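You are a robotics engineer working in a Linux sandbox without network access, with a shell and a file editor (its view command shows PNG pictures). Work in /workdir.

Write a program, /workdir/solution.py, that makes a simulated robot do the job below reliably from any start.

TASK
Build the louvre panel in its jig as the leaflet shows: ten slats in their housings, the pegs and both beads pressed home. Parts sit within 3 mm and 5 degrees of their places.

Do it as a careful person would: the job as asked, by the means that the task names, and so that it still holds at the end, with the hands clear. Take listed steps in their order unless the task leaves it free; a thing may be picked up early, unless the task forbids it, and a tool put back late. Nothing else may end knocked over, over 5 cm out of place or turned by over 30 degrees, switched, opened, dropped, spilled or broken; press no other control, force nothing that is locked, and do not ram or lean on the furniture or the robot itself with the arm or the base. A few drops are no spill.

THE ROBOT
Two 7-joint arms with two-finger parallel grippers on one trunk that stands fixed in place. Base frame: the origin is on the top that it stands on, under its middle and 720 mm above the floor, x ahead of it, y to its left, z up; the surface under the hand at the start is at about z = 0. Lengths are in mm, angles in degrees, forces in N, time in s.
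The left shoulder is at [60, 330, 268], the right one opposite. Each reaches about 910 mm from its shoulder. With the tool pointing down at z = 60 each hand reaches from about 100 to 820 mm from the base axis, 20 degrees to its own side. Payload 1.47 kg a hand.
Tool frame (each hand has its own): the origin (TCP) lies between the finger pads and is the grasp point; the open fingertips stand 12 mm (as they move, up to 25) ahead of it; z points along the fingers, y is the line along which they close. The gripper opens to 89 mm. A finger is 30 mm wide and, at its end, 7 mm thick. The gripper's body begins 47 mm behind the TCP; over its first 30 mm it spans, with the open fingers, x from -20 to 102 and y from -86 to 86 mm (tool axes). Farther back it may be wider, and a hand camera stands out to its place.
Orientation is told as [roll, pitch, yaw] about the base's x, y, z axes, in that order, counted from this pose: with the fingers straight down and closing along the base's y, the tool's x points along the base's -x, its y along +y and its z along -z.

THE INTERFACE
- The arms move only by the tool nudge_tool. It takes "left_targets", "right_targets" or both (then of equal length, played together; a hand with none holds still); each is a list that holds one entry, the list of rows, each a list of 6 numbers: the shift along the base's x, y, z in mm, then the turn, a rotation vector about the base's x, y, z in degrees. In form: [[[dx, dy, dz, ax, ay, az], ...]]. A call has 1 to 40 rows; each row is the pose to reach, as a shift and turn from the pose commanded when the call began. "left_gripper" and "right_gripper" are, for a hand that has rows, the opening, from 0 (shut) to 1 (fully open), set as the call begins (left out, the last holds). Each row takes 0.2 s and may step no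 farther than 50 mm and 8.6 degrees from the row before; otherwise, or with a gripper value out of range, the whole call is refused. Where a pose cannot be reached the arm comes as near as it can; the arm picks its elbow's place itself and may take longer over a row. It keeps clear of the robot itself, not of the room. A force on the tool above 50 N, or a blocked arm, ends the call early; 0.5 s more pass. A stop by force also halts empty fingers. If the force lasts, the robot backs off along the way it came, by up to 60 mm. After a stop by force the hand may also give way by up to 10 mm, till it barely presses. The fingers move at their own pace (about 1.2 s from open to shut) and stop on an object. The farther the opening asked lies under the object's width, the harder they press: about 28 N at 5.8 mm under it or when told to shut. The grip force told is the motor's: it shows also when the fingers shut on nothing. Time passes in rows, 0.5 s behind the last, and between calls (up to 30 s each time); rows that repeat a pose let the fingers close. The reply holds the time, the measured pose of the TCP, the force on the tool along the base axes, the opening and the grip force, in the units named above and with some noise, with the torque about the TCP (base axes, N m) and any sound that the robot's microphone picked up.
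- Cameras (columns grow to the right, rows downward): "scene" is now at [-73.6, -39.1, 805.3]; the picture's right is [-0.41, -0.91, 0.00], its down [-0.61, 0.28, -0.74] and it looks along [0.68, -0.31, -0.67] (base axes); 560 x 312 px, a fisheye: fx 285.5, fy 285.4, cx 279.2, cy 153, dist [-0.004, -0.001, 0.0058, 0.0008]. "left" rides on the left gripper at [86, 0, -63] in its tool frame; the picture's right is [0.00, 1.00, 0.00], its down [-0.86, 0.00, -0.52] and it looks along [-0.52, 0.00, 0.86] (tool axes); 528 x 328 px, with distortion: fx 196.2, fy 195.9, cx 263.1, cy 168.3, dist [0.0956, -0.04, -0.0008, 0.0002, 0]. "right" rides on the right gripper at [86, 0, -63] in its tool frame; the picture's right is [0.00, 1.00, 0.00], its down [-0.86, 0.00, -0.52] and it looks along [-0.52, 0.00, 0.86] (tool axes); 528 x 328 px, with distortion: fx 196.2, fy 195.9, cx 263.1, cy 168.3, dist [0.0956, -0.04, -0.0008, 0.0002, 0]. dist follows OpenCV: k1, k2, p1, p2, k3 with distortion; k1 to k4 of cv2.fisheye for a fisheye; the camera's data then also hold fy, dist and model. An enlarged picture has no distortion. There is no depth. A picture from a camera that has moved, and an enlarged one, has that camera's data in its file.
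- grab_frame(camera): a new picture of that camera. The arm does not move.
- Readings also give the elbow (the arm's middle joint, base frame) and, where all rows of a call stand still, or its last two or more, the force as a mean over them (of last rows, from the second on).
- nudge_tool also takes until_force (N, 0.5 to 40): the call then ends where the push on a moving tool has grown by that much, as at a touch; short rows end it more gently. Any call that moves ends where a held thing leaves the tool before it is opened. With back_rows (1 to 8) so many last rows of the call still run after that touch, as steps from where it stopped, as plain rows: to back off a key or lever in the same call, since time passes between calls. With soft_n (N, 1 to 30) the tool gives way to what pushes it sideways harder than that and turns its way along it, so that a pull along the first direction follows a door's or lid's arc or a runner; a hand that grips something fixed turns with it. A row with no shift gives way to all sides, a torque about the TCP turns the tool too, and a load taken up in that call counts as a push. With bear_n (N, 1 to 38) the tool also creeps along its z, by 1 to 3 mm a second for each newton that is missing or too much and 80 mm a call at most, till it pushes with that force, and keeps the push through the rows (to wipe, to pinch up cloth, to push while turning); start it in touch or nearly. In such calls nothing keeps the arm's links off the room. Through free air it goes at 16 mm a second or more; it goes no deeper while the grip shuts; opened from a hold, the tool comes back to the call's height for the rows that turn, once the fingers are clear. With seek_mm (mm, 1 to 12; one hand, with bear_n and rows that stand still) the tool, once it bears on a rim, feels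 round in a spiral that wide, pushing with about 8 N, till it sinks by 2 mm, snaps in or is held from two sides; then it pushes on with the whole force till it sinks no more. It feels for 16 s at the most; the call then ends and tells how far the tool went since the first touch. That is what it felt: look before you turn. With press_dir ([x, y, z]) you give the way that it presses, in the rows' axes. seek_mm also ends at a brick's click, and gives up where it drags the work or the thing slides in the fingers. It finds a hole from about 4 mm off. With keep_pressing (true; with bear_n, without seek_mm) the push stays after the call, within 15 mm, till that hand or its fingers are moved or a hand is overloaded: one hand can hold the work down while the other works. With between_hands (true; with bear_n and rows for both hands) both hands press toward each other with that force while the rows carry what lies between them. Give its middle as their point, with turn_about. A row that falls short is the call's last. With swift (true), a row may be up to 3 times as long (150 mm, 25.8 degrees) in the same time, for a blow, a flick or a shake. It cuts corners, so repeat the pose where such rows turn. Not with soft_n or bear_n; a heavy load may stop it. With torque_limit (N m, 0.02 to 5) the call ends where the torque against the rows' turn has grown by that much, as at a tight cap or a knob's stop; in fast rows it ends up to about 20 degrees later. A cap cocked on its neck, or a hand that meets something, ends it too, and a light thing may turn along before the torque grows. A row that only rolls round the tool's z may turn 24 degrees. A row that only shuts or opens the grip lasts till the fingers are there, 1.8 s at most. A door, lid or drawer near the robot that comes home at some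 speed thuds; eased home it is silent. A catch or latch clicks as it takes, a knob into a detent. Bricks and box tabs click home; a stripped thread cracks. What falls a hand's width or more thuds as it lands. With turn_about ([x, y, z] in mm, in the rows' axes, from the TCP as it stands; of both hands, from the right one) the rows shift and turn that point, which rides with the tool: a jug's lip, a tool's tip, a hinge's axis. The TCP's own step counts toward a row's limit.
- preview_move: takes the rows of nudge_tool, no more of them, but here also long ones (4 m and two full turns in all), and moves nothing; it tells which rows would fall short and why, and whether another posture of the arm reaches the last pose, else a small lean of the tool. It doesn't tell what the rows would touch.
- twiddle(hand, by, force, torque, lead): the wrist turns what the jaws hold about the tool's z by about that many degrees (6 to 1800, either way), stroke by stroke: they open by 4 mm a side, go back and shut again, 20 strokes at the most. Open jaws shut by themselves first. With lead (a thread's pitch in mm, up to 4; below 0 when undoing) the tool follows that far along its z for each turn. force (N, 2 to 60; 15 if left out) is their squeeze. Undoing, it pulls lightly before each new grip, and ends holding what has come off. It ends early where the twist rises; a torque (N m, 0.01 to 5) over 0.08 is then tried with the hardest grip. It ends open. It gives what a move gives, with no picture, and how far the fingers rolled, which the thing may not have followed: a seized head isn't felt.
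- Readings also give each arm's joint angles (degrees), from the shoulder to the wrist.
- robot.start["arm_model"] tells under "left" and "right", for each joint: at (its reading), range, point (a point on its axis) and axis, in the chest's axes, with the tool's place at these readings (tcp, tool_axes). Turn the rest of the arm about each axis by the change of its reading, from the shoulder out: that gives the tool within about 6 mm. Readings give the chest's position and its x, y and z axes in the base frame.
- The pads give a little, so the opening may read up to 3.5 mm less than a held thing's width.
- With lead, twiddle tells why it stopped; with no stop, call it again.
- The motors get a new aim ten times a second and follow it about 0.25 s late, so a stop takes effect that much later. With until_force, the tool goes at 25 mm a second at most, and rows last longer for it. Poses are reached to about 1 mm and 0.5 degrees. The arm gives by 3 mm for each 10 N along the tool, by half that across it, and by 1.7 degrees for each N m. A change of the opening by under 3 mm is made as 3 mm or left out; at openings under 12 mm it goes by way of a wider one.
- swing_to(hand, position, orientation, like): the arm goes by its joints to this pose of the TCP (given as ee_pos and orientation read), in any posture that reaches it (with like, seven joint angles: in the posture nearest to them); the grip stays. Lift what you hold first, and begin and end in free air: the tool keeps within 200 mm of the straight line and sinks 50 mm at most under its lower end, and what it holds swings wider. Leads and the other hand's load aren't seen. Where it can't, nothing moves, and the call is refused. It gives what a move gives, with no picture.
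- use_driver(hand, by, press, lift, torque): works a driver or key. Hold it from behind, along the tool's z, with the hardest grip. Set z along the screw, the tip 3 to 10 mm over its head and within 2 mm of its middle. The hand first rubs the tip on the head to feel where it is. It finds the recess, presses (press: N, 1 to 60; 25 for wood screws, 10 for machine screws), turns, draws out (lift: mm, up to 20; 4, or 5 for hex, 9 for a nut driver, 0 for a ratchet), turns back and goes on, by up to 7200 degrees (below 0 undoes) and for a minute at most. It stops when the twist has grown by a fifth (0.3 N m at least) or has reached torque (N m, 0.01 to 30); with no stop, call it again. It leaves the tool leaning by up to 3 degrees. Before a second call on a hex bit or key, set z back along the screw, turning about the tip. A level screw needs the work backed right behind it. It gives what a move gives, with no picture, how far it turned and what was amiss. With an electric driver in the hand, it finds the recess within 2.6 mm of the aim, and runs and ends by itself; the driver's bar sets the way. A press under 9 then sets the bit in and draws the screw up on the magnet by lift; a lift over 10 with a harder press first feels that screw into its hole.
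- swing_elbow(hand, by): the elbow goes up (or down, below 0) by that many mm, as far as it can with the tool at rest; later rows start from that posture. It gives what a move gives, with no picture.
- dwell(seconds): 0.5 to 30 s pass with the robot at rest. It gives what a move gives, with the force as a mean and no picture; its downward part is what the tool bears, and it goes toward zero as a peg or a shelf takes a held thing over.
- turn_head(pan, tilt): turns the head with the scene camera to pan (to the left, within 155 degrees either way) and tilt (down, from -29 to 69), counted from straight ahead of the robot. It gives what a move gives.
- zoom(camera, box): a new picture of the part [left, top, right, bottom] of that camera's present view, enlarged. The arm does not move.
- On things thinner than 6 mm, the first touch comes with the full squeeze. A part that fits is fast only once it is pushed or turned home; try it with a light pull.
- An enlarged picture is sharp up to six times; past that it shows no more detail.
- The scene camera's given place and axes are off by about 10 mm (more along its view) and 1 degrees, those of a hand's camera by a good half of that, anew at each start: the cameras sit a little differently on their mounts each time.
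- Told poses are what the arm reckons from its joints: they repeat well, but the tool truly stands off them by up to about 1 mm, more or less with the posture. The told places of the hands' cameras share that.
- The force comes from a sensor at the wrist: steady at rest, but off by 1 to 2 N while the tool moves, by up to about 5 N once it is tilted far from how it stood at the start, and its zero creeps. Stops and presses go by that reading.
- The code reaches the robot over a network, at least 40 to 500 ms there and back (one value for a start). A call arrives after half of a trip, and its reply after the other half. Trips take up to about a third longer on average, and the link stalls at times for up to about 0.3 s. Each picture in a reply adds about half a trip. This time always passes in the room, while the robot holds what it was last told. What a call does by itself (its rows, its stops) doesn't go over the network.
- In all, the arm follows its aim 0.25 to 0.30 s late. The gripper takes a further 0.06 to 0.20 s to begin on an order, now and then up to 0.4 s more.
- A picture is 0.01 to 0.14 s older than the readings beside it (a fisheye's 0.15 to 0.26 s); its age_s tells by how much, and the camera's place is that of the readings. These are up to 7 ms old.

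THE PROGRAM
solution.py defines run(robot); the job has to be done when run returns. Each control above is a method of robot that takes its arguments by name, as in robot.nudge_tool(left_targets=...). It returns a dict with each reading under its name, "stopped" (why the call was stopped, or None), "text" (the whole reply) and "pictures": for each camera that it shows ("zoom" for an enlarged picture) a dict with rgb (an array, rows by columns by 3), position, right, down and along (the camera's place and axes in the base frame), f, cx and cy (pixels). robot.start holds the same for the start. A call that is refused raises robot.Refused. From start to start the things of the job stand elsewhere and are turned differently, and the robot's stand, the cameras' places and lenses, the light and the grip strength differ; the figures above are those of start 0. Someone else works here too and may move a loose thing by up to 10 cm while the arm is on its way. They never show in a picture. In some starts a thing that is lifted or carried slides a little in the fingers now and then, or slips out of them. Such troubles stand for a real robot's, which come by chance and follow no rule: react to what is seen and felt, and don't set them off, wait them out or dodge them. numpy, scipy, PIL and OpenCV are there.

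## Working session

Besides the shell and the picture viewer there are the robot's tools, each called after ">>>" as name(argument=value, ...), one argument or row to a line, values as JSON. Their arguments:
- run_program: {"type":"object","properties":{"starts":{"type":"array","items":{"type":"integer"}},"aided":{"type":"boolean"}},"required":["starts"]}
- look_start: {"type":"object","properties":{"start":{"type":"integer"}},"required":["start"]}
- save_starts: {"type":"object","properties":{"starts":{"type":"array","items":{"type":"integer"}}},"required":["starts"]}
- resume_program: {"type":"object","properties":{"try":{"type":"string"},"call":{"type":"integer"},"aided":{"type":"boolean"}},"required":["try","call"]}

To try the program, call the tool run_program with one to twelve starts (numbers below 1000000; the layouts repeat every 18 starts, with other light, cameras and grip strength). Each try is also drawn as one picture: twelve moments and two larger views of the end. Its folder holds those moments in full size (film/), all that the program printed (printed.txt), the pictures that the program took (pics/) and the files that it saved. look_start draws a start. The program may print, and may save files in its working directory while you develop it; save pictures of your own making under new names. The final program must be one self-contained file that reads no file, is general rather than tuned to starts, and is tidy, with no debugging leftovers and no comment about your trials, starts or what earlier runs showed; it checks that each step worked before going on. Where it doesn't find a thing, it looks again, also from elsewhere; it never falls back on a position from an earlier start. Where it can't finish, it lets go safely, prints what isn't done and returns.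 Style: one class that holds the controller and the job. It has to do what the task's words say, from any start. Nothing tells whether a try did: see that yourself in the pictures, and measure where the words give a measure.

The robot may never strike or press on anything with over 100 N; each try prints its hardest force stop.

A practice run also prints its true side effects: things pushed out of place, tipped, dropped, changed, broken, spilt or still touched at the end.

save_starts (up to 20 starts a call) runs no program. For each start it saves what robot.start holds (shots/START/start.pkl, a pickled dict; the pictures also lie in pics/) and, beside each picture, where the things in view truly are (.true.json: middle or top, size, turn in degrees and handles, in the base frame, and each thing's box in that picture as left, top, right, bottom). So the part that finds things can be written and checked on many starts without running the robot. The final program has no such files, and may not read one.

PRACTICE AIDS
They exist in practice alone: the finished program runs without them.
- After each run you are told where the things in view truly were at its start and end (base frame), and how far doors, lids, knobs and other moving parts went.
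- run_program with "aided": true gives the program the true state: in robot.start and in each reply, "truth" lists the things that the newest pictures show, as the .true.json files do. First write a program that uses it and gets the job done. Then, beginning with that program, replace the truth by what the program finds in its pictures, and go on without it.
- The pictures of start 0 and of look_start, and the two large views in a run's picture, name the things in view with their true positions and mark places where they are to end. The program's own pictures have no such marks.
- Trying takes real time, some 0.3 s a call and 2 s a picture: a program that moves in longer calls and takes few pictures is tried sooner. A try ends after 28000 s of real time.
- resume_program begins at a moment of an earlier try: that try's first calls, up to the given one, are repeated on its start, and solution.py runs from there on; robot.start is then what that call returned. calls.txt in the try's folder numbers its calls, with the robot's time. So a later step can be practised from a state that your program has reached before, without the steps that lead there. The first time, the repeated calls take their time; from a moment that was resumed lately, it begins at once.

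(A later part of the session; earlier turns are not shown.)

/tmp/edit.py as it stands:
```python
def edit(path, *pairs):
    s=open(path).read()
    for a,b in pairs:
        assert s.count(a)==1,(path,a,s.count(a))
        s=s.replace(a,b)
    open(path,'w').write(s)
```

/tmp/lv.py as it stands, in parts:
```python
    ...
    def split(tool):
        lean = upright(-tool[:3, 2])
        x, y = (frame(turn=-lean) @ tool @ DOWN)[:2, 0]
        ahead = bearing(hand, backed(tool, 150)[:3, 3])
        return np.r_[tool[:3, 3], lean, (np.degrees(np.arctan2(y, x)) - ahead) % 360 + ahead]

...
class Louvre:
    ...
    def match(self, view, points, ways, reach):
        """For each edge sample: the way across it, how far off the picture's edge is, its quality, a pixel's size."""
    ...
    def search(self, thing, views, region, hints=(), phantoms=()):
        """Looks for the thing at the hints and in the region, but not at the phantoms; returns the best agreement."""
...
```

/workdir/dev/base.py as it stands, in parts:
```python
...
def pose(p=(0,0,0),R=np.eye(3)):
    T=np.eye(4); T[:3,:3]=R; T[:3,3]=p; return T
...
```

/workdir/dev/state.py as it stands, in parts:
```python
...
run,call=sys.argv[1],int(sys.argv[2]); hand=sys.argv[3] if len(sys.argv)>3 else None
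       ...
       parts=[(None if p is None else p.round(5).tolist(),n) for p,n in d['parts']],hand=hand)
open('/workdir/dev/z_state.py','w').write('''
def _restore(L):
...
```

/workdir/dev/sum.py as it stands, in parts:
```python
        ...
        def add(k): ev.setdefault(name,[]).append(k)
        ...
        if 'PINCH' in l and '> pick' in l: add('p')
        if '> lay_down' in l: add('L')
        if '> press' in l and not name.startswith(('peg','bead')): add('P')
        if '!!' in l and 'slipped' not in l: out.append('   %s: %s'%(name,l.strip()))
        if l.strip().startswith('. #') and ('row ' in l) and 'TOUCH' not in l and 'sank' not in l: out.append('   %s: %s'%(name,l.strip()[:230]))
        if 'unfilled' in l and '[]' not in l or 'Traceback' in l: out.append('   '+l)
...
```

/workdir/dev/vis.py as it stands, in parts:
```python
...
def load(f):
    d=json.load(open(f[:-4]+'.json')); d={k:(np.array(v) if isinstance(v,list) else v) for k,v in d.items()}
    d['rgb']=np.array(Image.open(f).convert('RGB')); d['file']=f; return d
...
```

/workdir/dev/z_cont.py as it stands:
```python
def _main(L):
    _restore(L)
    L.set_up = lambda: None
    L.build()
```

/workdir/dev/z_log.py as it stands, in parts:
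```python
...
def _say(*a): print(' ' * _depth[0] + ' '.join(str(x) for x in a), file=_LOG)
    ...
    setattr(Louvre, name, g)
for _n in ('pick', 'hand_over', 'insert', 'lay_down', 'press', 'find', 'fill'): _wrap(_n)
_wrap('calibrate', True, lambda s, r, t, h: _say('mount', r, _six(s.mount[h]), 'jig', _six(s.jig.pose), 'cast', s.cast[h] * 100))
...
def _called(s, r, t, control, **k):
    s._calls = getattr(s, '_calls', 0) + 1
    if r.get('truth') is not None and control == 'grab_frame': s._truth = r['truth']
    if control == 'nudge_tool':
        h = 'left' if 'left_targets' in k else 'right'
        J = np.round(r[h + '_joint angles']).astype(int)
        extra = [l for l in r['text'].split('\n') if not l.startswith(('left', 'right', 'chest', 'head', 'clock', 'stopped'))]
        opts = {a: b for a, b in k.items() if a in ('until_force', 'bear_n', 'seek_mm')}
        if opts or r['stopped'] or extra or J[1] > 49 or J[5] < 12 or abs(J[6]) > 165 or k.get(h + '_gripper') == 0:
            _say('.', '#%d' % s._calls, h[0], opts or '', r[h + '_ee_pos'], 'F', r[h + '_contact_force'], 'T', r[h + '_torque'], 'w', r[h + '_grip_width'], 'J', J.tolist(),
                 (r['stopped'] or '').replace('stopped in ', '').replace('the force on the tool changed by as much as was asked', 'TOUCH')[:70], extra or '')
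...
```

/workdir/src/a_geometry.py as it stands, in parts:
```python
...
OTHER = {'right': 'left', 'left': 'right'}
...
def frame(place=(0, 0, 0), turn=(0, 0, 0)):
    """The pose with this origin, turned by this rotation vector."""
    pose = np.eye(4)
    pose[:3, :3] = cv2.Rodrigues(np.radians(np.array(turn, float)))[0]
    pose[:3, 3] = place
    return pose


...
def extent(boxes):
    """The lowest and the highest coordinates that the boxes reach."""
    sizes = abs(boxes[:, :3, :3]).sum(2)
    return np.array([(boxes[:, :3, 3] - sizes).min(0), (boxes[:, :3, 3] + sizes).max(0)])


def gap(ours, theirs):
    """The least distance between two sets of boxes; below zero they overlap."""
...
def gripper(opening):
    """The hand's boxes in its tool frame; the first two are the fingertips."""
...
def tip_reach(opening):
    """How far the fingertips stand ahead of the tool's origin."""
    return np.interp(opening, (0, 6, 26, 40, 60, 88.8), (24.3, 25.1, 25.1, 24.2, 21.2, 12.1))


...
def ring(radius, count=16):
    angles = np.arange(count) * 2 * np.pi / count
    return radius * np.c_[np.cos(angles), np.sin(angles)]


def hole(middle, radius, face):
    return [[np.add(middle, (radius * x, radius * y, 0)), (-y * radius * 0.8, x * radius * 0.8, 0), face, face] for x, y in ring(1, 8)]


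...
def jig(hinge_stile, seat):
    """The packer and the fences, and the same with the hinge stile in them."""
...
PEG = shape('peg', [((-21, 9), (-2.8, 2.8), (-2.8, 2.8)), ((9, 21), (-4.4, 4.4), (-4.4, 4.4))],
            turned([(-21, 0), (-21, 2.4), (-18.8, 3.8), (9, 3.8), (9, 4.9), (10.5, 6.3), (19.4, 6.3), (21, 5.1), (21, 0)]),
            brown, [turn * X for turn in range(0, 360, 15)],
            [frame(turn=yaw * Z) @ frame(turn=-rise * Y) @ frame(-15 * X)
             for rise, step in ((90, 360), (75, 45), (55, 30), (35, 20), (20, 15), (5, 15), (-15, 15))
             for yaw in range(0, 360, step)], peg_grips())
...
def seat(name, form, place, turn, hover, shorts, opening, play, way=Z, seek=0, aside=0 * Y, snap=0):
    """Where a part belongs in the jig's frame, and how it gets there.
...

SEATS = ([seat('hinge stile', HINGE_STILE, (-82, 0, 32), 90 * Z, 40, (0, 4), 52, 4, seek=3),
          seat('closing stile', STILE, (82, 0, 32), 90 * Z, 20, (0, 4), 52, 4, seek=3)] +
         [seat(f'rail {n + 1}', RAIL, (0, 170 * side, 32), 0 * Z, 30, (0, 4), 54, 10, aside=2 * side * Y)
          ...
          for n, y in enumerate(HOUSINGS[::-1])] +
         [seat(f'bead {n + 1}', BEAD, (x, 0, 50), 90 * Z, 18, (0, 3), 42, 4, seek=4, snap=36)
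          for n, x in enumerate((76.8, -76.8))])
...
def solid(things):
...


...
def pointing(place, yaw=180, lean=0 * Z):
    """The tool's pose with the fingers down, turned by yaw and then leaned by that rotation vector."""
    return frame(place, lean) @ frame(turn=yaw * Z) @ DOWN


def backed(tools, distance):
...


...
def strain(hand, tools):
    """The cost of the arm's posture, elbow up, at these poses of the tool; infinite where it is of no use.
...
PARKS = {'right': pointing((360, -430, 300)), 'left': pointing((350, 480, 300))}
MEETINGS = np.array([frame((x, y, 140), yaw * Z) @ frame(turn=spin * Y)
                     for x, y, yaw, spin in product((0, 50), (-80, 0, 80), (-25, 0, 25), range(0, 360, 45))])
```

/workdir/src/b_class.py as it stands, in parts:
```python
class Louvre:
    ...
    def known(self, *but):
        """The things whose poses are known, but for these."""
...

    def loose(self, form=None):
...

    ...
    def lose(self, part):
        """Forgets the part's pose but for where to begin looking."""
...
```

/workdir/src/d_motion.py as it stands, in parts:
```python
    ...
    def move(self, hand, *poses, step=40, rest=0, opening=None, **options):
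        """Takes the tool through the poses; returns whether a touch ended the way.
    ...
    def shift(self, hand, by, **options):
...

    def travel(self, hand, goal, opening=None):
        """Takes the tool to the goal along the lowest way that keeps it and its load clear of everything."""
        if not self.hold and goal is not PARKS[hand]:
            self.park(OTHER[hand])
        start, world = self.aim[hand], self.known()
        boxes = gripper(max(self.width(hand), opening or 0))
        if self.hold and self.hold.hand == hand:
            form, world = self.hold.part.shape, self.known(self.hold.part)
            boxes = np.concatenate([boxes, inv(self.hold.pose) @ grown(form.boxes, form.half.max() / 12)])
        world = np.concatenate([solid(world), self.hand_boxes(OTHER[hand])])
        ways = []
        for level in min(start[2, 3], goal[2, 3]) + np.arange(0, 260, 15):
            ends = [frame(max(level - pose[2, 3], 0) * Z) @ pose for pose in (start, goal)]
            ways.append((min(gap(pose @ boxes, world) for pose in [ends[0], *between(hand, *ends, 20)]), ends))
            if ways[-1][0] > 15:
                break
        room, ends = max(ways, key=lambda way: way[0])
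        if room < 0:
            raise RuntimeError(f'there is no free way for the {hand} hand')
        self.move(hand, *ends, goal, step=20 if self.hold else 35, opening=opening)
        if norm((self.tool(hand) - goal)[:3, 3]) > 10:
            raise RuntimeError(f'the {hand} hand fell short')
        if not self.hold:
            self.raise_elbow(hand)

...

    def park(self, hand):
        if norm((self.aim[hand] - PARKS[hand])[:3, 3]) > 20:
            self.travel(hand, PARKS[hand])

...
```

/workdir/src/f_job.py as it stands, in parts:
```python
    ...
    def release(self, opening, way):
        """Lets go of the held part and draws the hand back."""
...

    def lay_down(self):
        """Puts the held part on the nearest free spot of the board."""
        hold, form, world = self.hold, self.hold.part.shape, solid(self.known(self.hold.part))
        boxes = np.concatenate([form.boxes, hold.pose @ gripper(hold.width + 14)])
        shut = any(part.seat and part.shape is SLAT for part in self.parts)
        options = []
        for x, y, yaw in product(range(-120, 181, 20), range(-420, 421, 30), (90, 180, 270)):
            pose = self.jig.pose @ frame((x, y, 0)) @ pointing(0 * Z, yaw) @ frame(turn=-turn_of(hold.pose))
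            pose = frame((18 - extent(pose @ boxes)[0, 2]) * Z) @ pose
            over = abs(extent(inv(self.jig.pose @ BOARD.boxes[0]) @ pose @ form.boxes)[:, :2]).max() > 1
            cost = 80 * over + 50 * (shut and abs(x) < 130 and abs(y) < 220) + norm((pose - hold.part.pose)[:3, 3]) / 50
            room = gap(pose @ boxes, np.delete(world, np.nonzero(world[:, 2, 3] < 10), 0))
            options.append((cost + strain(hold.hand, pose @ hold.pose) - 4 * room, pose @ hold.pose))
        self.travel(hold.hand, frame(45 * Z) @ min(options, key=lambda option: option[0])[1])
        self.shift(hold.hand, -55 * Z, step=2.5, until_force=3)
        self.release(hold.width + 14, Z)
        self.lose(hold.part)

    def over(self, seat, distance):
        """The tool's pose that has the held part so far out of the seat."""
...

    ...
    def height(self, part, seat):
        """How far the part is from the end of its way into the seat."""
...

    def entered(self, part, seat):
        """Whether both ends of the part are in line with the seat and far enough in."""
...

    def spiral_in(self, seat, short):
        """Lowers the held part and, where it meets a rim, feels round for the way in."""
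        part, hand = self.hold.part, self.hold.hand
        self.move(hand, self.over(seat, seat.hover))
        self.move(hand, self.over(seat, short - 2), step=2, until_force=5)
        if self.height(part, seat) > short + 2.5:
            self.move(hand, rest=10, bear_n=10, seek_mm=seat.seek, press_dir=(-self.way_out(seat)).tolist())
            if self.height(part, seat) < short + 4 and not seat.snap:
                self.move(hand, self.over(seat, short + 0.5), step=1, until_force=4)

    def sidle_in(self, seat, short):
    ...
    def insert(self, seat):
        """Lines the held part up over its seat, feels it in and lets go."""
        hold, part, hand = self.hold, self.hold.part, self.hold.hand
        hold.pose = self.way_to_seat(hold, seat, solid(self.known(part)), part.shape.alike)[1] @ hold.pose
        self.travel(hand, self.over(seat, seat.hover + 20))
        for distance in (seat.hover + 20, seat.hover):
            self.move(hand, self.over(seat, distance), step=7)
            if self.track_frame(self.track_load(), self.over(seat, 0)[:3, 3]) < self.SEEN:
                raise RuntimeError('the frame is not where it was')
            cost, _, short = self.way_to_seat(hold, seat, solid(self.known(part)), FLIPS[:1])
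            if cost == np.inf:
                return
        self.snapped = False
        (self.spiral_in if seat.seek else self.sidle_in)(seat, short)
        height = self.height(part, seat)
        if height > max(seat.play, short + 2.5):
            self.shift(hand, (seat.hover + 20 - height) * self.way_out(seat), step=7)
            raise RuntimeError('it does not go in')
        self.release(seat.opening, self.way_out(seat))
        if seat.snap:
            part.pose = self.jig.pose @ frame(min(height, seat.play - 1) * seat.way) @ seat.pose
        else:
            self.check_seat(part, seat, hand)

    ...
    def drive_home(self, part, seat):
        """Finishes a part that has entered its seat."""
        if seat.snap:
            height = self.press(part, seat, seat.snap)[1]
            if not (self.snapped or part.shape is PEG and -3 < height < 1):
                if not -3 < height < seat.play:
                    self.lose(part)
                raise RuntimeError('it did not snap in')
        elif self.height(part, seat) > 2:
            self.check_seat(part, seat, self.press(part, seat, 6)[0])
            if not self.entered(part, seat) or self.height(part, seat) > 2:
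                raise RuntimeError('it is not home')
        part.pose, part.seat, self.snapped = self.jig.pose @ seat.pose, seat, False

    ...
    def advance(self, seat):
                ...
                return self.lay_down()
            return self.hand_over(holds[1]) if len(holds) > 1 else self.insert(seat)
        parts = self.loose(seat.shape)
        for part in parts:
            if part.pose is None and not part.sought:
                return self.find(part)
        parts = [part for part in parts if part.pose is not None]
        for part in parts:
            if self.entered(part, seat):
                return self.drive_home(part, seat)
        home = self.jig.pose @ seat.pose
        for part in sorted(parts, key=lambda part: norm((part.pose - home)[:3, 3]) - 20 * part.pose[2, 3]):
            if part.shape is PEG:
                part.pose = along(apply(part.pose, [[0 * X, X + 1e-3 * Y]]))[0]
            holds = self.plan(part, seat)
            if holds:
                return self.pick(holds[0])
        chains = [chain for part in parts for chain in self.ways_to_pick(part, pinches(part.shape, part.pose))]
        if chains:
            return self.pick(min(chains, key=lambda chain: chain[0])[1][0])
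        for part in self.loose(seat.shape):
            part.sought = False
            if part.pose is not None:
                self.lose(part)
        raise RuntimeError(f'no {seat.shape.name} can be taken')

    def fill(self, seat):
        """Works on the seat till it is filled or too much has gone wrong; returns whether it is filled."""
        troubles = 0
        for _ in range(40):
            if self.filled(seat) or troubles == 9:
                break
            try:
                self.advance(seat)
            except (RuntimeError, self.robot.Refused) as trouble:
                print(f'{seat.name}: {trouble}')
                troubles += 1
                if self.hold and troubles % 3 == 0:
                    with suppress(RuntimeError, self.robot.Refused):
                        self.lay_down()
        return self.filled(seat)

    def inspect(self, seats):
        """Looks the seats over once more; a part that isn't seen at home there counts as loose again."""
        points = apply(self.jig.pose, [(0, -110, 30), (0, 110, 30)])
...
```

```bash
cd /workdir && grep -n " l .*J \[" runs/033_start50/log.txt | sed -e "s/ F \[.* J / J /" | cut -c1-130 | awk -F'J ' '{split($2,a,/[\[\], ]+/); if (a[4]>60||a[4]<-60) c++; if (c>0 && n<14) {print; n++}}'; grep -n "swing_elbow" runs/033_start50/calls.txt | head -30; grep -n '!!' runs/033_start50/log.txt | cut -c1-120 | tail -12
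```

```text
260:  . #495 l {'until_force': 4} [437.2, 66.9, 69.9] J [-113, -15, 148, 130, 12, 38, 26]  
261:  . #496 l  [437.1, 67.0, 69.9] J [-113, -15, 148, 130, 12, 38, 27]  
269:  . #506 l {'until_force': 5} [490.7, 0.9, 87.4] J [-124, -24, 148, 123, 84, 51, -38] row 7 (left hand): TOUCH; the commanded 
270:  . #507 l {'until_force': 10} [490.9, 0.5, 87.0] J [-124, -24, 148, 123, 84, 51, -38]  
271:  . #509 l {'until_force': 5} [492.2, -1.4, 86.0] J [-123, -24, 147, 123, 85, 52, -38] row 8 (left hand): TOUCH; the commanded
272:  . #510 l {'until_force': 10} [491.7, -1.2, 85.9] J [-123, -24, 147, 123, 85, 52, -38]  
273:  . #512 l {'until_force': 5} [492.7, -1.5, 85.9] J [-123, -25, 146, 122, 85, 53, -38] row 9 (left hand): TOUCH; the commanded
274:  . #513 l {'until_force': 10} [493.1, -1.2, 85.5] J [-123, -25, 146, 122, 85, 53, -38]  
275:  . #515 l {'until_force': 5} [493.8, -1.7, 85.0] J [-122, -25, 145, 122, 85, 53, -39] row 9 (left hand): TOUCH; the commanded
276:  . #516 l {'until_force': 10} [493.9, -1.7, 84.8] J [-122, -25, 145, 122, 85, 53, -38]  
277:  . #518 l {'until_force': 5} [496.0, -5.3, 79.5] J [-121, -26, 145, 122, 87, 52, -39] row 11 (left hand): TOUCH; the commande
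285:  . #531 l {'until_force': 4} [606.5, 66.2, 68.8] J [-131, -41, 151, 92, 23, 54, 12]  
286:  . #532 l  [606.5, 66.3, 68.8] J [-131, -41, 151, 92, 23, 54, 12]  
294:  . #542 l {'until_force': 5} [495.7, -48.8, 65.4] J [-121, -31, 150, 117, 90, 50, -37]  
19:19 47.7 s swing_elbow
22:22 52.8 s swing_elbow
31:31 69.1 s swing_elbow
277:277 571.8 s swing_elbow
293:293 607.7 s swing_elbow
301:301 621.8 s swing_elbow
322:322 663.7 s swing_elbow
489:489 1006.3 s swing_elbow
492:492 1010.2 s swing_elbow
522:522 1064.3 s swing_elbow
525:525 1070.4 s swing_elbow
528:528 1073.7 s swing_elbow
546:546 1105.4 s swing_elbow
549:549 1111.3 s swing_elbow
552:552 1114.6 s swing_elbow
570:570 1147.8 s swing_elbow
573:573 1153.7 s swing_elbow
576:576 1157.2 s swing_elbow
592:592 1184.6 s swing_elbow
594:594 1190.4 s swing_elbow
597:597 1195.5 s swing_elbow
600:600 1200.5 s swing_elbow
603:603 1209.5 s swing_elbow
606:606 1214.3 s swing_elbow
609:609 1219.7 s swing_elbow
667:667 1362.7 s swing_elbow
670:670 1369.1 s swing_elbow
673:673 1372.3 s swing_elbow
691:691 1405.6 s swing_elbow
694:694 1412.7 s swing_elbow
736:  !! insert the left hand fell short
772:  !! insert it does not go in
775:  !! lay_down the left hand fell short
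811:  !! insert it does not go in
847:  !! insert it does not go in
883:  !! insert it does not go in
886:  !! lay_down the left hand fell short
922:  !! insert it does not go in
958:  !! insert it does not go in
994:  !! insert it does not go in
997:  !! lay_down the left hand fell short
1000: !! lay_down the left hand fell short
```

```bash
cd /workdir && sed -n 245,260p runs/033_start50/log.txt | cut -c1-190; sed -n 480,496p runs/033_start50/calls.txt; grep -n " l .*J \[" runs/033_start50/log.txt | sed -e "s/ F \[.* J / J /" | cut -c1-110 | head -8; sed -n 715,737p runs/033_start50/log.txt | sed -e "s/ F \[.* J / J /" | cut -c1-150; python3 - <<'EOF'
import pickle
s=pickle.load(open('/workdir/shots/1/start.pkl','rb'))
for j in s['arm_model']['left']['joints'] if 'joints' in s['arm_model']['left'] else s['arm_model']['left']: print(j)
EOF
```

```text
   held [  36.7   -0.5   -0.  -125.3   -0.4 -128.9]
  frame 0.72 [496.32, -176.04, 0.07]
   refit 0.53 last 0.43 peg@[ 414.6 -346.2   89.     0.1  -90.     0.3] err [-0.4  0.8 -0. ] yaw -148.0 tilt 1 #476
   held [  36.7   -0.5    0.2 -125.3   -0.5 -128.8]
  frame 0.75 [496.57, -176.52, 0.05]
  . #478 r {'until_force': 5} [414.7, -346.8, 94.9] F [0.0, 0.4, 0.2] T [-0.02, -0.03, -0.01] w 12.8 J [-13, -10, 11, 152, 2, 36, -4] row 18 (right hand): TOUCH; the commanded pose now lies 
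  . #479 r {'bear_n': 10, 'seek_mm': 3} [416.1, -347.0, 87.7] F [-0.2, 0.4, 0.1] T [0.01, 0.0, -0.01] w 12.8 J [-13, -8, 11, 152, 2, 34, -4] row 11 (right hand): it sank and bears again, or 
 > press peg@[ 414.7 -346.6   51.     0.   -90.     0. ] peg 4 35 t=984
  . #482 r  [415.4, -346.8, 139.2] F [-0.3, 0.3, 0.2] T [-0.03, -0.05, -0.01] w 0.0 J [-12, -15, 10, 148, 3, 47, -5]  
  . #484 r {'until_force': 3} [415.0, -346.5, 96.4] F [-0.5, 0.6, 0.8] T [-0.05, -0.01, -0.01] w 0.0 J [-13, -9, 10, 151, 2, 38, -4] row 13 (right hand): TOUCH; the commanded pose now lies o
  . #485 r {'bear_n': 35} [414.2, -346.6, 83.7] F [0.0, 0.4, 34.2] T [-0.03, -0.05, -0.01] w 0.0 J [-12, -7, 10, 152, 2, 34, -4]  ['heard: snap']
> fill slat 1 t=998
 > pick left grip [  0.    0.   34.1   0.    0.  180. ] w6 o24 of slat@[436.4  66.6  35.8  -0.1   0.2   0.4] t=998
  refit 0.68 last 0.68 slat@[436.7  66.7  35.7  -0.1   0.2   0.7] err [-0.3 -1.3  2.7] yaw 90.0 tilt 0 #490
  refit 0.69 last 0.64 slat@[436.6  66.8  35.6  -0.1   0.1   0.7] err [-0.4 -1.2  2.6] yaw 90.0 tilt 0 #493
  . #495 l {'until_force': 4} [437.2, 66.9, 69.9] F [-0.2, -0.3, 0.3] T [0.04, -0.05, -0.02] w 24.9 J [-113, -15, 148, 130, 12, 38, 26]  
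480 982.3 s nudge_tool
481 984.3 s nudge_tool
482 986.1 s nudge_tool
483 987.6 s nudge_tool
484 990.9 s nudge_tool
485 995.9 s nudge_tool
486 997.9 s nudge_tool
487 1001.1 s nudge_tool
488 1005.1 s nudge_tool
489 1006.3 s swing_elbow
490 1006.6 s grab_frame
491 1008.4 s nudge_tool
492 1010.2 s swing_elbow
493 1010.5 s grab_frame
494 1011.9 s nudge_tool
495 1015.7 s nudge_tool
496 1017.3 s nudge_tool
204:  . #413 l {'until_force': 4} [567.5, -72.4, 139.3] J [27, 37, -2, 88, 54, 62, -23]  
205:  . #414 l  [567.4, -72.3, 139.1] J [27, 37, -2, 88, 54, 62, -23]  
215:  . #423 l  [656.2, 16.2, 88.9] J [42, 52, -24, 66, 21, 66, 108]  
216:  . #424 l {'until_force': 3} [655.9, 16.5, 40.5] J [42, 56, -23, 68, 22, 60, 107] row 23 (left hand): TOU
217:  . #425 l  [655.9, 16.4, 40.4] J [42, 56, -23, 68, 22, 60, 107]  
218:  . #426 l  [656.0, 16.6, 95.2] J [42, 51, -24, 66, 20, 66, 108]  
228:  . #450 l {'until_force': 4} [654.9, 18.3, 41.0] J [20, 51, 9, 74, -4, 54, -62]  
229:  . #451 l  [655.1, 18.0, 40.8] J [20, 51, 9, 74, -4, 54, -62]  
  . #1152 r  [495.2, -197.5, 110.9] J [7, 28, 32, 108, -48, 86, 60]  
  . #1155 r {'until_force': 3} [496.1, -246.6, 62.6] J [16, 27, 14, 116, -47, 73, 58] row 25 (right hand): TOUCH; the commanded pose now lies on the r
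  . #1156 r {'bear_n': 6} [496.4, -246.9, 62.3] J [16, 27, 14, 116, -47, 72, 58]  
  frame 0.74 [496.75, -175.82, 0.1]
  refit 0.68 last 0.68 slat@[ 497.  -276.2   31.9  -45.4    0.     0. ] err [ 1.   0.8 -1.1] yaw 90.0 tilt 135 #1159
 height -0.6 True yaw 0
> fill slat 10 t=2395
 > pick left grip [-40.    0.   34.1   0.    0.  180. ] w6 o24 of slat@[604.4 254.8  34.5   0.    0.2   0.7] t=2395
  . #1161 l  [565.0, 254.0, 178.4] J [-143, -56, 116, 68, -132, -83, 161]  
  refit 0.83 last 0.83 slat@[606.1 255.   34.5   0.1   0.2   0.6] err [-0.9 -1.   1.5] yaw 90.0 tilt 0 #1163
  . #1164 l  [566.2, 254.5, 113.3] J [-150, -52, 138, 72, -146, -70, 167]  
  refit 0.83 last 0.76 slat@[606.3 255.   34.4   0.2   0.1   0.6] err [-0.7 -1.   1.4] yaw 90.0 tilt 0 #1166
  . #1167 l  [566.0, 254.9, 102.6] J [-154, -50, 146, 72, -153, -67, 172]  
  . #1168 l {'until_force': 4} [566.7, 254.2, 68.2] J [-145, -58, 128, 76, -134, -68, 159]  
  . #1169 l  [566.7, 254.2, 68.2] J [-145, -58, 128, 76, -134, -68, 159]  
  . #1170 l  [566.5, 253.9, 118.8] J [-144, -56, 124, 73, -134, -74, 160]  
 > insert slat 10 t=2418
  . #1171 l  [471.4, -169.3, 135.4] J [-118, -60, 128, 70, -92, -68, 176]  
  !! insert the left hand fell short
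 > insert slat 10 t=2423
  . #1172 l  [461.4, -208.4, 126.2] J [-120, -61, 136, 66, -92, -62, 176]  
  !! insert the left hand fell short
 > insert slat 10 t=2425
at
range
point
axis
slides
tcp
tool_axes
```

```bash
cd /workdir && sed -n 262,340p runs/033_start50/log.txt | sed -e "s/ F \[.* J / J /" -e 's/; the commanded.*//' | cut -c1-140; grep -n "^head\|mount" runs/033_start50/log.txt
```

```text
 > insert slat 1 t=1019
   refit 0.63 last 0.68 slat@[498.2  -5.5  77.3 -44.7  -0.4   0.2] err [ 1.2 -0.5 -0.7] yaw 90.0 tilt 45 #501
   held [ -2.1  -0.3  37.    0.6   0.2 179.7]
  frame 0.64 [496.08, -177.76, 0.32]
   refit 0.61 last 0.66 slat@[493.9 -20.1  65.8 -44.8   0.1   0.2] err [ 0.9 -1.1 -0.2] yaw 90.0 tilt 45 #504
   held [ -4.1  -0.4  37.    0.6   0.1 179.6]
  frame 0.66 [496.33, -177.67, 0.35]
  . #506 l {'until_force': 5} [490.7, 0.9, 87.4] J [-124, -24, 148, 123, 84, 51, -38] row 7 (left hand): TOUCH
  . #507 l {'until_force': 10} [490.9, 0.5, 87.0] J [-124, -24, 148, 123, 84, 51, -38]  
  . #509 l {'until_force': 5} [492.2, -1.4, 86.0] J [-123, -24, 147, 123, 85, 52, -38] row 8 (left hand): TOUCH
  . #510 l {'until_force': 10} [491.7, -1.2, 85.9] J [-123, -24, 147, 123, 85, 52, -38]  
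  . #512 l {'until_force': 5} [492.7, -1.5, 85.9] J [-123, -25, 146, 122, 85, 53, -38] row 9 (left hand): TOUCH
  . #513 l {'until_force': 10} [493.1, -1.2, 85.5] J [-123, -25, 146, 122, 85, 53, -38]  
  . #515 l {'until_force': 5} [493.8, -1.7, 85.0] J [-122, -25, 145, 122, 85, 53, -39] row 9 (left hand): TOUCH
  . #516 l {'until_force': 10} [493.9, -1.7, 84.8] J [-122, -25, 145, 122, 85, 53, -38]  
  . #518 l {'until_force': 5} [496.0, -5.3, 79.5] J [-121, -26, 145, 122, 87, 52, -39] row 11 (left hand): TOUCH
   frame 0.69 [496.16, -179.04, 0.43]
   refit 0.62 last 0.62 slat@[495.2 -54.4  33.  -45.8  -0.2   0.4] err [-0.8 -1.4  1. ] yaw 90.0 tilt 46 #523
  height 0.9 True yaw 0
> fill slat 2 t=1064
 > pick left grip [  0.    0.   34.1   0.    0.  180. ] w6 o24 of slat@[605.5  67.5  34.9  -0.1   0.3   0.4] t=1064
  refit 0.76 last 0.76 slat@[606.4  66.5  34.9  -0.    0.3   0.7] err [-0.6 -1.5  1.9] yaw 90.0 tilt 0 #526
  refit 0.77 last 0.72 slat@[606.4  66.5  34.8   0.    0.2   0.7] err [-0.6 -1.5  1.8] yaw 90.0 tilt 0 #529
  . #531 l {'until_force': 4} [606.5, 66.2, 68.8] J [-131, -41, 151, 92, 23, 54, 12]  
  . #532 l  [606.5, 66.3, 68.8] J [-131, -41, 151, 92, 23, 54, 12]  
 > insert slat 2 t=1083
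   refit 0.54 last 0.54 slat@[497.3 -36.   78.4 -45.1  -0.8   1.2] err [ 1.3 -1.  -0.6] yaw 91.0 tilt 45 #537
   held [  0.2  -0.2  34.   -0.    0.1 179.8]
  frame 0.65 [495.97, -177.66, 0.34]
   refit 0.56 last 0.57 slat@[496.9 -48.7  65.6 -45.1  -0.1   0.7] err [ 0.9 -0.7  0.6] yaw 90.0 tilt 45 #540
   held [  0.   -0.2  34.    0.    0.1 179.6]
  frame 0.69 [495.97, -177.92, 0.33]
  . #542 l {'until_force': 5} [495.7, -48.8, 65.4] J [-121, -31, 150, 117, 90, 50, -37]  
   frame 0.67 [496.06, -177.76, 0.43]
   refit 0.60 last 0.60 slat@[495.4 -81.3  32.7 -45.5  -0.1   0.4] err [-0.6 -1.3  0.7] yaw 90.0 tilt 46 #547
  height 0.6 True yaw 0
> fill slat 3 t=1105
 > pick left grip [  0.    0.   34.1   0.    0.  180. ] w6 o24 of slat@[436.3 113.4  35.6   0.1   0.2   0.3] t=1105
  refit 0.68 last 0.68 slat@[436.6 113.7  35.6   0.1   0.1   0.8] err [-0.4 -1.3  2.6] yaw 90.0 tilt 0 #550
  refit 0.68 last 0.65 slat@[436.5 113.8  35.5   0.2   0.1   0.7] err [-0.5 -1.2  2.5] yaw 90.0 tilt 0 #553
  . #555 l {'until_force': 4} [436.7, 113.6, 69.7] J [-103, -13, 133, 136, 16, 36, 19]  
  . #556 l  [436.7, 113.6, 69.7] J [-103, -13, 133, 136, 16, 36, 19]  
 > insert slat 3 t=1124
   refit 0.53 last 0.50 slat@[496.2 -63.3  78.7 -45.    0.5   0.6] err [ 0.2 -1.3 -0.3] yaw 90.0 tilt 44 #561
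   held [  0.3  -0.2  34.2  -0.    0.1 179.7]
  frame 0.66 [495.65, -177.2, 0.32]
   refit 0.62 last 0.64 slat@[496.5 -77.4  63.9 -45.1   0.1   0.4] err [ 0.5 -1.4 -0.1] yaw 90.0 tilt 45 #564
   held [ -1.5  -0.4  36.9  -0.6  -0.1 179.5]
  frame 0.69 [495.74, -177.23, 0.32]
  . #566 l {'until_force': 5} [494.8, -73.2, 68.6] J [-118, -32, 149, 115, 92, 48, -36] row 18 (left hand): TOUCH
   frame 0.67 [495.68, -177.94, 0.42]
   refit 0.65 last 0.65 slat@[ 495.2 -109.5   32.7  -45.5   -0.1    0.4] err [-0.8 -1.5  0.7] yaw 90.0 tilt 46 #571
  height 0.6 True yaw 0
> fill slat 4 t=1148
 > pick left grip [  0.    0.   34.1   0.    0.  180. ] w6 o24 of slat@[605.4 114.6  34.7   0.3   0.1   0.3] t=1148
  refit 0.78 last 0.78 slat@[606.5 113.7  34.7   0.4   0.    0.5] err [-0.5 -1.3  1.7] yaw 90.0 tilt 0 #574
  refit 0.77 last 0.72 slat@[606.7 113.7  34.6   0.5  -0.    0.6] err [-0.3 -1.3  1.6] yaw 90.0 tilt 0 #577
  . #579 l {'until_force': 4} [606.6, 112.5, 68.9] J [-133, -38, 149, 97, 22, 52, 9]  
  . #580 l  [606.5, 112.7, 68.8] J [-133, -38, 150, 97, 22, 52, 8]  
 > insert slat 4 t=1167
   refit 0.55 last 0.56 slat@[497.4 -90.8  78.6 -45.1  -0.1   0.8] err [ 0.4 -1.8 -0.4] yaw 90.0 tilt 45 #585
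   held [  0.   -0.4  34.2  -0.    0.1 179.5]
  frame 0.61 [495.71, -177.05, 0.33]
   refit 0.65 last 0.71 slat@[ 496.6 -104.4   64.9  -45.2    0.     0.4] err [ 0.6 -1.4 -0.1] yaw 90.0 tilt 45 #588
   held [ -0.1  -0.3  34.2  -0.    0.1 179.4]
  frame 0.64 [495.49, -176.92, 0.34]
  DROP slat@[ 494.6 -102.8   66.2  -45.1    0.1    0.4]
  !! insert the slat slipped out of the fingers
 > find slat@None t=1178
  search 0.64 slat@[ 494.8  -93.3   52.6    0.6 -129.2 -124.5] err [-0.2  0.7  0.6] yaw -118.0 tilt 90 2.2s
  refit 0.69 last 0.73 slat@[ 494.7  -93.4   52.6    0.7 -128.  -125.8] err [-0.3  0.6  0.6] yaw -118.0 tilt 90 #610
 plan slat@[ 494.7  -93.4   52.6    0.7 -128.  -125.8] 15.5s 
      right [ 20.   18.5  -0.  -90.   -0.   -0. ] w36 
      left [-20.    0.   34.1   0.    0.    0. ] w6
 > pick right grip [ 20.   18.5  -0.  -90.   -0.   -0. ] w36 o54 of slat@[ 494.7  -93.4   52.6    0.7 -128.  -125.8] t=1220
  refit 0.53 last 0.53 slat@[ 494.8  -93.1   52.5    0.8 -128.  -125.8] err [-0.2  0.9  0.5] yaw -118.0 tilt 90 #612
  refit 0.54 last 0.53 slat@[ 494.9  -93.4   52.4    0.9 -128.  -125.9] err [-0.1  0.6  0.4] yaw -118.0 tilt 90 #614
  . #616 r {'until_force': 4} [475.2, -93.1, 68.4] J [25, 16, 5, 126, -4, 39, 32]  
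  . #617 r  [475.8, -93.2, 70.8] J [25, 16, 5, 126, -3, 39, 32]  
3:mount True [-2.7 -1.6 -4.  -0.2  0.4  0.4] jig [ 496.6 -176.1   -0.    -0.     0.     0.1] cast [4.6 1.9]
5:mount True [ -2.8   3.8 -10.7   0.4   0.   -0.4] jig [ 495.3 -177.9   -0.    -0.     0.     0.4] cast [-1.4 -0.4]
10:head [-1.8  0.7 17.5 -0.1  0.1 -0.3] [3.  3.3] 3.1s
```

```bash
cd /workdir && cat > dev/p9.py <<'EOF'
import re,glob,sys,numpy as np
np.set_printoptions(precision=1,suppress=True,linewidth=200)
for run in sorted(glob.glob('/workdir/runs/03[013]*')):
    L=open(run+'/log.txt').read().split('\n'); E={}
    for i,l in enumerate(L):
        m=re.match(r' > pick (\w+) grip .* of (slat|peg|rail)@',l)
        if m and i+2<len(L):
            e=re.search(r'err \[(.*?)\] yaw \S+ tilt (\d+)',L[i+2])
            if e and e.group(2)=='0':
                v=np.array(e.group(1).split(),float)
                if abs(v).max()<6: E.setdefault((m.group(1),m.group(2)),[]).append(v)
    M=[re.search(r'\[(.*?)\]',l).group(1).split()[2] for l in L if l.startswith('mount')]
    print(run.split('/')[-1],M,' '.join('%s %s %s'%(h[0],p,np.median(v,0)) for (h,p),v in E.items()))
EOF
python3 dev/p9.py
```

```text
030_start20 ['1.2', '-9.5'] r rail [ 0.4  0.6 -0.2] r peg [0.5 0.3 0.2]
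030_start23 ['-9.3', '4.4'] r rail [ 0.2  0.9 -0.7] r peg [-0.   0.7 -0.3] l slat [0.2 1.1 1.1]
030_start26 ['-8.3', '-1.7'] r rail [-0.2 -0.8 -0.6] r peg [-0.9 -0.4 -0.1]
030_start27 ['-5.8', '10.1'] r rail [-0.2  0.8 -0.4] r peg [0.1 0.9 0. ]
030_start28 ['1.3', '-9.2'] l rail [-0.2 -0.1 -0.4] r peg [-0.3 -0.5  0.3]
030_start29 ['-5.8', '-5.8'] r rail [-0.3 -1.2  0. ] r peg [-0.  -1.4  0.5] l slat [ 1.1 -0.5 -1.3]
030_start33 ['7.7', '5.3'] r rail [ 0.9  0.2 -0.3] r peg [1.4 0.  0.3]
030_start35 ['1.9', '0.3'] r rail [-0.6 -0.3 -0.4] r peg [-1.6 -0.1 -0.2] l slat [ 0.7 -0.4  0.7] r slat [-0.7 -0.3  1.3]
031_start20 ['1.2', '-9.4'] r rail [ 0.6  0.4 -0.2] r peg [0.5 0.5 0.1] l slat [0.1 0.5 0. ]
031_start21 ['8.', '-2.4'] r rail [ 0.5 -0.2 -0.5] r peg [ 0.6 -0.6 -0.1] l slat [ 0.2  0.2 -0.1]
031_start24 ['4.2', '-5.2'] r rail [-0.6  0.6 -0.5] r peg [-0.5  0.6  0.1] l slat [-0.2  0.3  0.8]
031_start25 ['-1.5', '15.1'] r rail [ 0.4  1.6 -0.2] r peg [0.6 1.9 0.2] l slat [-0.1  1.2  0.2]
031_start26 ['-8.3', '-1.9'] r rail [-0.4 -0.6 -0.2] r peg [-0.1 -0.6 -0.1] l slat [ 0.2 -0.5  0.1]
031_start27 ['-6.', '10.3'] r rail [-0.1  0.6 -0.1] r peg [0.2 0.8 0.3] l slat [-0.6 -0.5  0.3]
031_start31 ['0.1', '1.8'] r rail [-0.8  0.8  0. ] r peg [-0.7  0.6 -0.2] l slat [-0.6  0.3  0. ]
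031_start32 ['5.7', '-2.7'] r rail [ 0.3  0.9 -0.2] r peg [ 0.5  1.  -0.1] l slat [1.  0.2 0. ]
033_start37 ['2.', '-3.1'] r rail [ 1.1  0.6 -0.3] r peg [1.3 0.9 0.2]
033_start40 ['9.4', '5.6'] r rail [ 0.8  0.6 -0.2] r peg [0.8 0.8 0. ] l slat [1.1 0.5 0.2] r slat [0.6 0.6 0.8]
033_start41 ['-8.1', '3.6'] r rail [-0.2 -0.9 -0.8] r peg [-0.1 -1.1 -0.2]
033_start42 ['-1.3', '13.2'] r rail [-0.3 -0.2 -0.1] r peg [-0.4 -0.4 -0.1]
033_start46 ['-3.5', '-0.1'] l rail [ 0.5  1.5 -0.3] r peg [0.4 1.1 0.1]
033_start50 ['-4.', '-10.7'] r rail [ 0.1  0.9 -0.4] r peg [ 0.2  1.2 -0.2] l slat [-0.5 -1.2  1.9]
```

```bash
cd /workdir && cat > /tmp/e2.py <<'EOF'
import sys; sys.path.insert(0,'/workdir/dev')
from edit import edit
edit('/workdir/src/a_geometry.py',
("40, (0, 4), 52, 4, seek=3)","40, (0, 4), 52, 7, seek=3)"),
("20, (0, 4), 52, 4, seek=3)","20, (0, 4), 52, 7, seek=3)"),
("(0, 3), 42, 4, seek=4","(0, 3), 42, 5.5, seek=4"),
("""MEETINGS = np.array""","""EASY_POSTURE = [0, 0, 0, 120, 0, 60, 0]
MEETINGS = np.array"""))
edit('/workdir/src/b_class.py',
("""        self.snapped = False
""","""        self.snapped = self.balked = False
        self.drags = 0
"""))
edit('/workdir/src/d_motion.py',
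("""            self.park(OTHER[hand])
        start, world""","""            self.park(OTHER[hand])
            self.unwind(hand)
        start, world"""),
("""    def park(self, hand):
""","""    def unwind(self, hand):
        \"\"\"Swings an arm whose shoulder or wrist has flipped over back into its usual posture, high in the air.\"\"\"
        angles = self.reading[hand + '_joint angles']
        if abs(angles[2]) > 90 or angles[5] < 0:
            self.park(hand)
            self.shift(hand, 80 * Z)
            with suppress(self.robot.Refused):
                self.call('swing_to', hand=hand, position=self.reading[hand + '_ee_pos'],
                          orientation=self.reading[hand + '_orientation'], like=EASY_POSTURE)
                self.aim[hand], self.samples[hand] = self.tool(hand), 1

    def park(self, hand):
"""))
edit('/workdir/src/f_job.py',
("""        self.shift(hold.hand, -55 * Z, step=2.5, until_force=3)
        self.release(hold.width + 14, Z)
        self.lose(hold.part)
""","""        self.set_down()

    def set_down(self):
        \"\"\"Lowers the held part till it rests and lets go.\"\"\"
        hold = self.hold
        self.shift(hold.hand, -(extent(solid([hold.part]))[0, 2] + 5) * Z, step=2.5, until_force=3)
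        self.release(hold.width + 14, Z)
        self.lose(hold.part)

    def drag(self, part):
        \"\"\"Draws a part that the fingers cannot get round towards free room, with the shut fingertips on top of it.\"\"\"
        boxes, middle = solid([part]), part.pose[:3, 3]
        walls = np.array([wall for wall in solid(self.known(part)) if extent(wall[None])[1, 2] > extent(boxes)[0, 2] + 14])
        ways = sorted(ring(40, 8) @ [X, Y], key=lambda way: norm(middle + way - self.jig.pose[:3, 3]) / 20
                      - sum(gap(frame(share * way) @ boxes, walls) for share in (0.2, 1)))
        tools = [(hand, backed(pointing(middle, yaw), tip_reach(0))) for hand in OTHER for yaw in range(0, 360, 30)]
        hand, tool = min(tools, key=lambda option: strain(*option) - gap(option[1] @ gripper(0), walls))
        self.travel(hand, backed(tool, 45), 0)
        if self.move(hand, tool, step=2, until_force=3):
            self.shift(hand, -1.5 * Z)
            self.shift(hand, ways[self.drags % 5], step=3, until_force=12)
        self.drags += 1
        self.shift(hand, 60 * Z, step=15)
"""),
("""        \"\"\"Lowers the held part and, where it meets a rim, feels round for the way in.\"\"\"
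""","""        \"\"\"Lowers the held part and, where it meets a rim, feels round for the way in.

        A peg that finds the rail's hole out of line draws the rail over the stile's hole.
        \"\"\"
"""),
("""            if self.height(part, seat) < short + 4 and not seat.snap:
                self.move(hand, self.over(seat, short + 0.5), step=1, until_force=4)
""","""            height = self.height(part, seat)
            if height < short + 4 and not seat.snap:
                self.move(hand, self.over(seat, short + 0.5), step=1, until_force=4)
            elif part.shape is PEG and height < seat.play and norm((self.over(seat, height) - self.tool(hand))[:3, 3]) > 2:
                self.shift(hand, 5 * Z)
                self.move(hand, self.over(seat, height + 5), step=1, until_force=10)
                self.move(hand, self.over(seat, short - 2), step=2, until_force=5)
"""),
("""        self.snapped = False
        (self.spiral_in""","""        self.snapped = self.balked = False
        (self.spiral_in"""),
("""            if not (self.snapped or part.shape is PEG and -3 < height < 1):
                if not -3 < height < seat.play:
                    self.lose(part)
""","""            if not -3 < height < (2.5 if self.snapped else 1 if part.shape is PEG else -3):
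                self.balked = height > seat.play / 2
                if self.balked or height < -3:
                    self.lose(part)
"""),
("""            if self.entered(part, seat):
                return self.drive_home(part, seat)
        home = self.jig.pose @ seat.pose
        for part in sorted(parts, key=lambda part: norm((part.pose - home)[:3, 3]) - 20 * part.pose[2, 3]):
""","""            if self.entered(part, seat) and not self.balked:
                return self.drive_home(part, seat)
        parts.sort(key=lambda part: norm((part.pose - self.jig.pose @ seat.pose)[:3, 3]) - 20 * part.pose[2, 3])
        for part in parts:
"""),
("""        for part in self.loose(seat.shape):
            part.sought = False
""","""        if parts:
            self.drag(parts[0])
        for part in self.loose(seat.shape):
            part.sought = False
"""),
("""        with suppress(RuntimeError, self.robot.Refused):
            if self.hold:
                self.lay_down()
            for hand in OTHER:
                self.park(hand)
""","""        for let_go in (self.lay_down, self.set_down):
            with suppress(RuntimeError, self.robot.Refused):
                if self.hold:
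                    let_go()
        for hand in OTHER:
            with suppress(RuntimeError, self.robot.Refused):
                self.park(hand)
"""))
EOF
python3 /tmp/e2.py && sed -i "s/for _n in ('pick', 'hand_over', 'insert', 'lay_down', 'press', 'find', 'fill')/for _n in ('pick', 'hand_over', 'insert', 'lay_down', 'press', 'find', 'fill', 'drag')/" dev/z_log.py && python3 - <<'EOF'
import sys; sys.path.insert(0,'/workdir/dev')
from edit import edit
edit('/workdir/dev/z_log.py',("    if control == 'nudge_tool':\n        h =","    if control == 'swing_to': _say('SWING', k['hand'], r[k['hand'] + '_joint angles'], r['stopped'])\n    if control == 'nudge_tool':\n        h ="))
edit('/workdir/dev/sum.py',("        if '> lay_down' in l: add('L')\n","        if '> lay_down' in l: add('L')\n        if '> drag' in l: add('G')\n        if 'SWING' in l: add('W')\n"))
EOF
cd dev && python3 state.py ../runs/033_start40 794 && cd .. && ./build.sh dev/z_log.py dev/z_state.py dev/z_cont.py; sed -n 1,400p runs/033_start40/log.txt | grep -n "fill slat\|DROP" | tail; sed -n 790,797p runs/033_start40/calls.txt
```

```text
794 refit 8
1542 solution.py
202:  DROP slat@[498.3 -91.9  70.  -44.8  -0.1   0.5]
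237:> fill slat 3 t=642
254:> fill slat 4 t=676
264:  DROP slat@[ 498.2 -147.6   70.2  -44.8   -0.1    0.3]
299:> fill slat 5 t=809
306:  DROP slat@[473.3 -47.1 103.9 -26.    0.    0.4]
337:> fill slat 6 t=944
355:> fill slat 7 t=990
363:  DROP slat@[572.9  38.9 101.  -14.6  -0.    0.2]
399:> fill slat 8 t=1121
790 1537.1 s grab_frame
791 1540.3 s nudge_tool
792 1540.5 s grab_frame
793 1543.7 s nudge_tool
794 1543.9 s grab_frame
795 1552.5 s nudge_tool
796 1552.6 s grab_frame
797 1556.1 s nudge_tool
```

>>> resume_program(
  try="033_start40",
  call=794,
  aided=true,
)

```text
start 40: the program ran to its end; ended at 1865 s after 146 calls; force stops 0; side effects: none; picture: runs/034_start40/film.png
truly, at the start (base frame, mm): closing stile middle [660.0, -227.0, 32.0], turned 90.0 degrees; louvre rail middle [377.0, -668.0, 32.0], turned -71.0 degrees; louvre rail middle [467.0, -580.0, 32.0], turned 90.0 degrees; louvre slat middle [607.0, 18.0, 33.0], turned 90.0 degrees; louvre slat middle [607.0, 65.0, 33.0], turned 90.0 degrees; louvre slat middle [607.0, 112.0, 33.0], turned 90.0 degrees; louvre slat middle [607.0, 159.0, 33.0], turned 90.0 degrees; louvre slat middle [607.0, 206.0, 33.0], turned 90.0 degrees; louvre slat middle [437.0, 18.0, 33.0], turned 90.0 degrees; louvre slat middle [437.0, 65.0, 33.0], turned 90.0 degrees; louvre slat middle [437.0, 112.0, 33.0], turned 90.0 degrees; louvre slat middle [437.0, 159.0, 33.0], turned 90.0 degrees; louvre slat middle [437.0, 206.0, 33.0], turned 90.0 degrees; cover bead middle [522.0, -517.0, 26.0], turned -180.0 degrees; oak peg middle [637.0, -667.0, 39.0], turned 90.0 degrees; oak peg middle [637.0, -631.0, 39.0], turned 90.0 degrees
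truly, at the end (base frame, mm): closing stile middle [579.0, -227.0, 32.0], turned 90.0 degrees; louvre rail middle [497.0, -397.0, 32.0], turned -90.0 degrees; louvre rail middle [497.0, -57.0, 32.0], turned 90.0 degrees; louvre slat middle [496.0, -131.0, 32.0], turned 90.0 degrees; louvre slat middle [497.0, -187.0, 32.0], turned 90.0 degrees; louvre slat middle [497.0, -215.0, 32.0], turned 90.0 degrees; louvre slat middle [497.0, -271.0, 32.0], turned -90.0 degrees; louvre slat middle [497.0, -327.0, 32.0], turned -90.0 degrees; louvre slat middle [497.0, -103.0, 32.0], turned 90.0 degrees; louvre slat middle [497.0, -159.0, 32.0], turned 90.0 degrees; louvre slat middle [497.0, -355.0, 32.0], turned 90.0 degrees; louvre slat middle [497.0, -243.0, 32.0], turned 90.0 degrees; louvre slat middle [496.0, -299.0, 32.0], turned 90.0 degrees; cover bead middle [420.0, -227.0, 50.0], turned -90.0 degrees; oak peg middle [415.0, -397.0, 39.0], turned 30.0 degrees; oak peg middle [579.0, -397.0, 39.0], turned 124.0 degrees
slat 10: no slat can be taken
slat 10: no slat can be taken
The panel is built.
```

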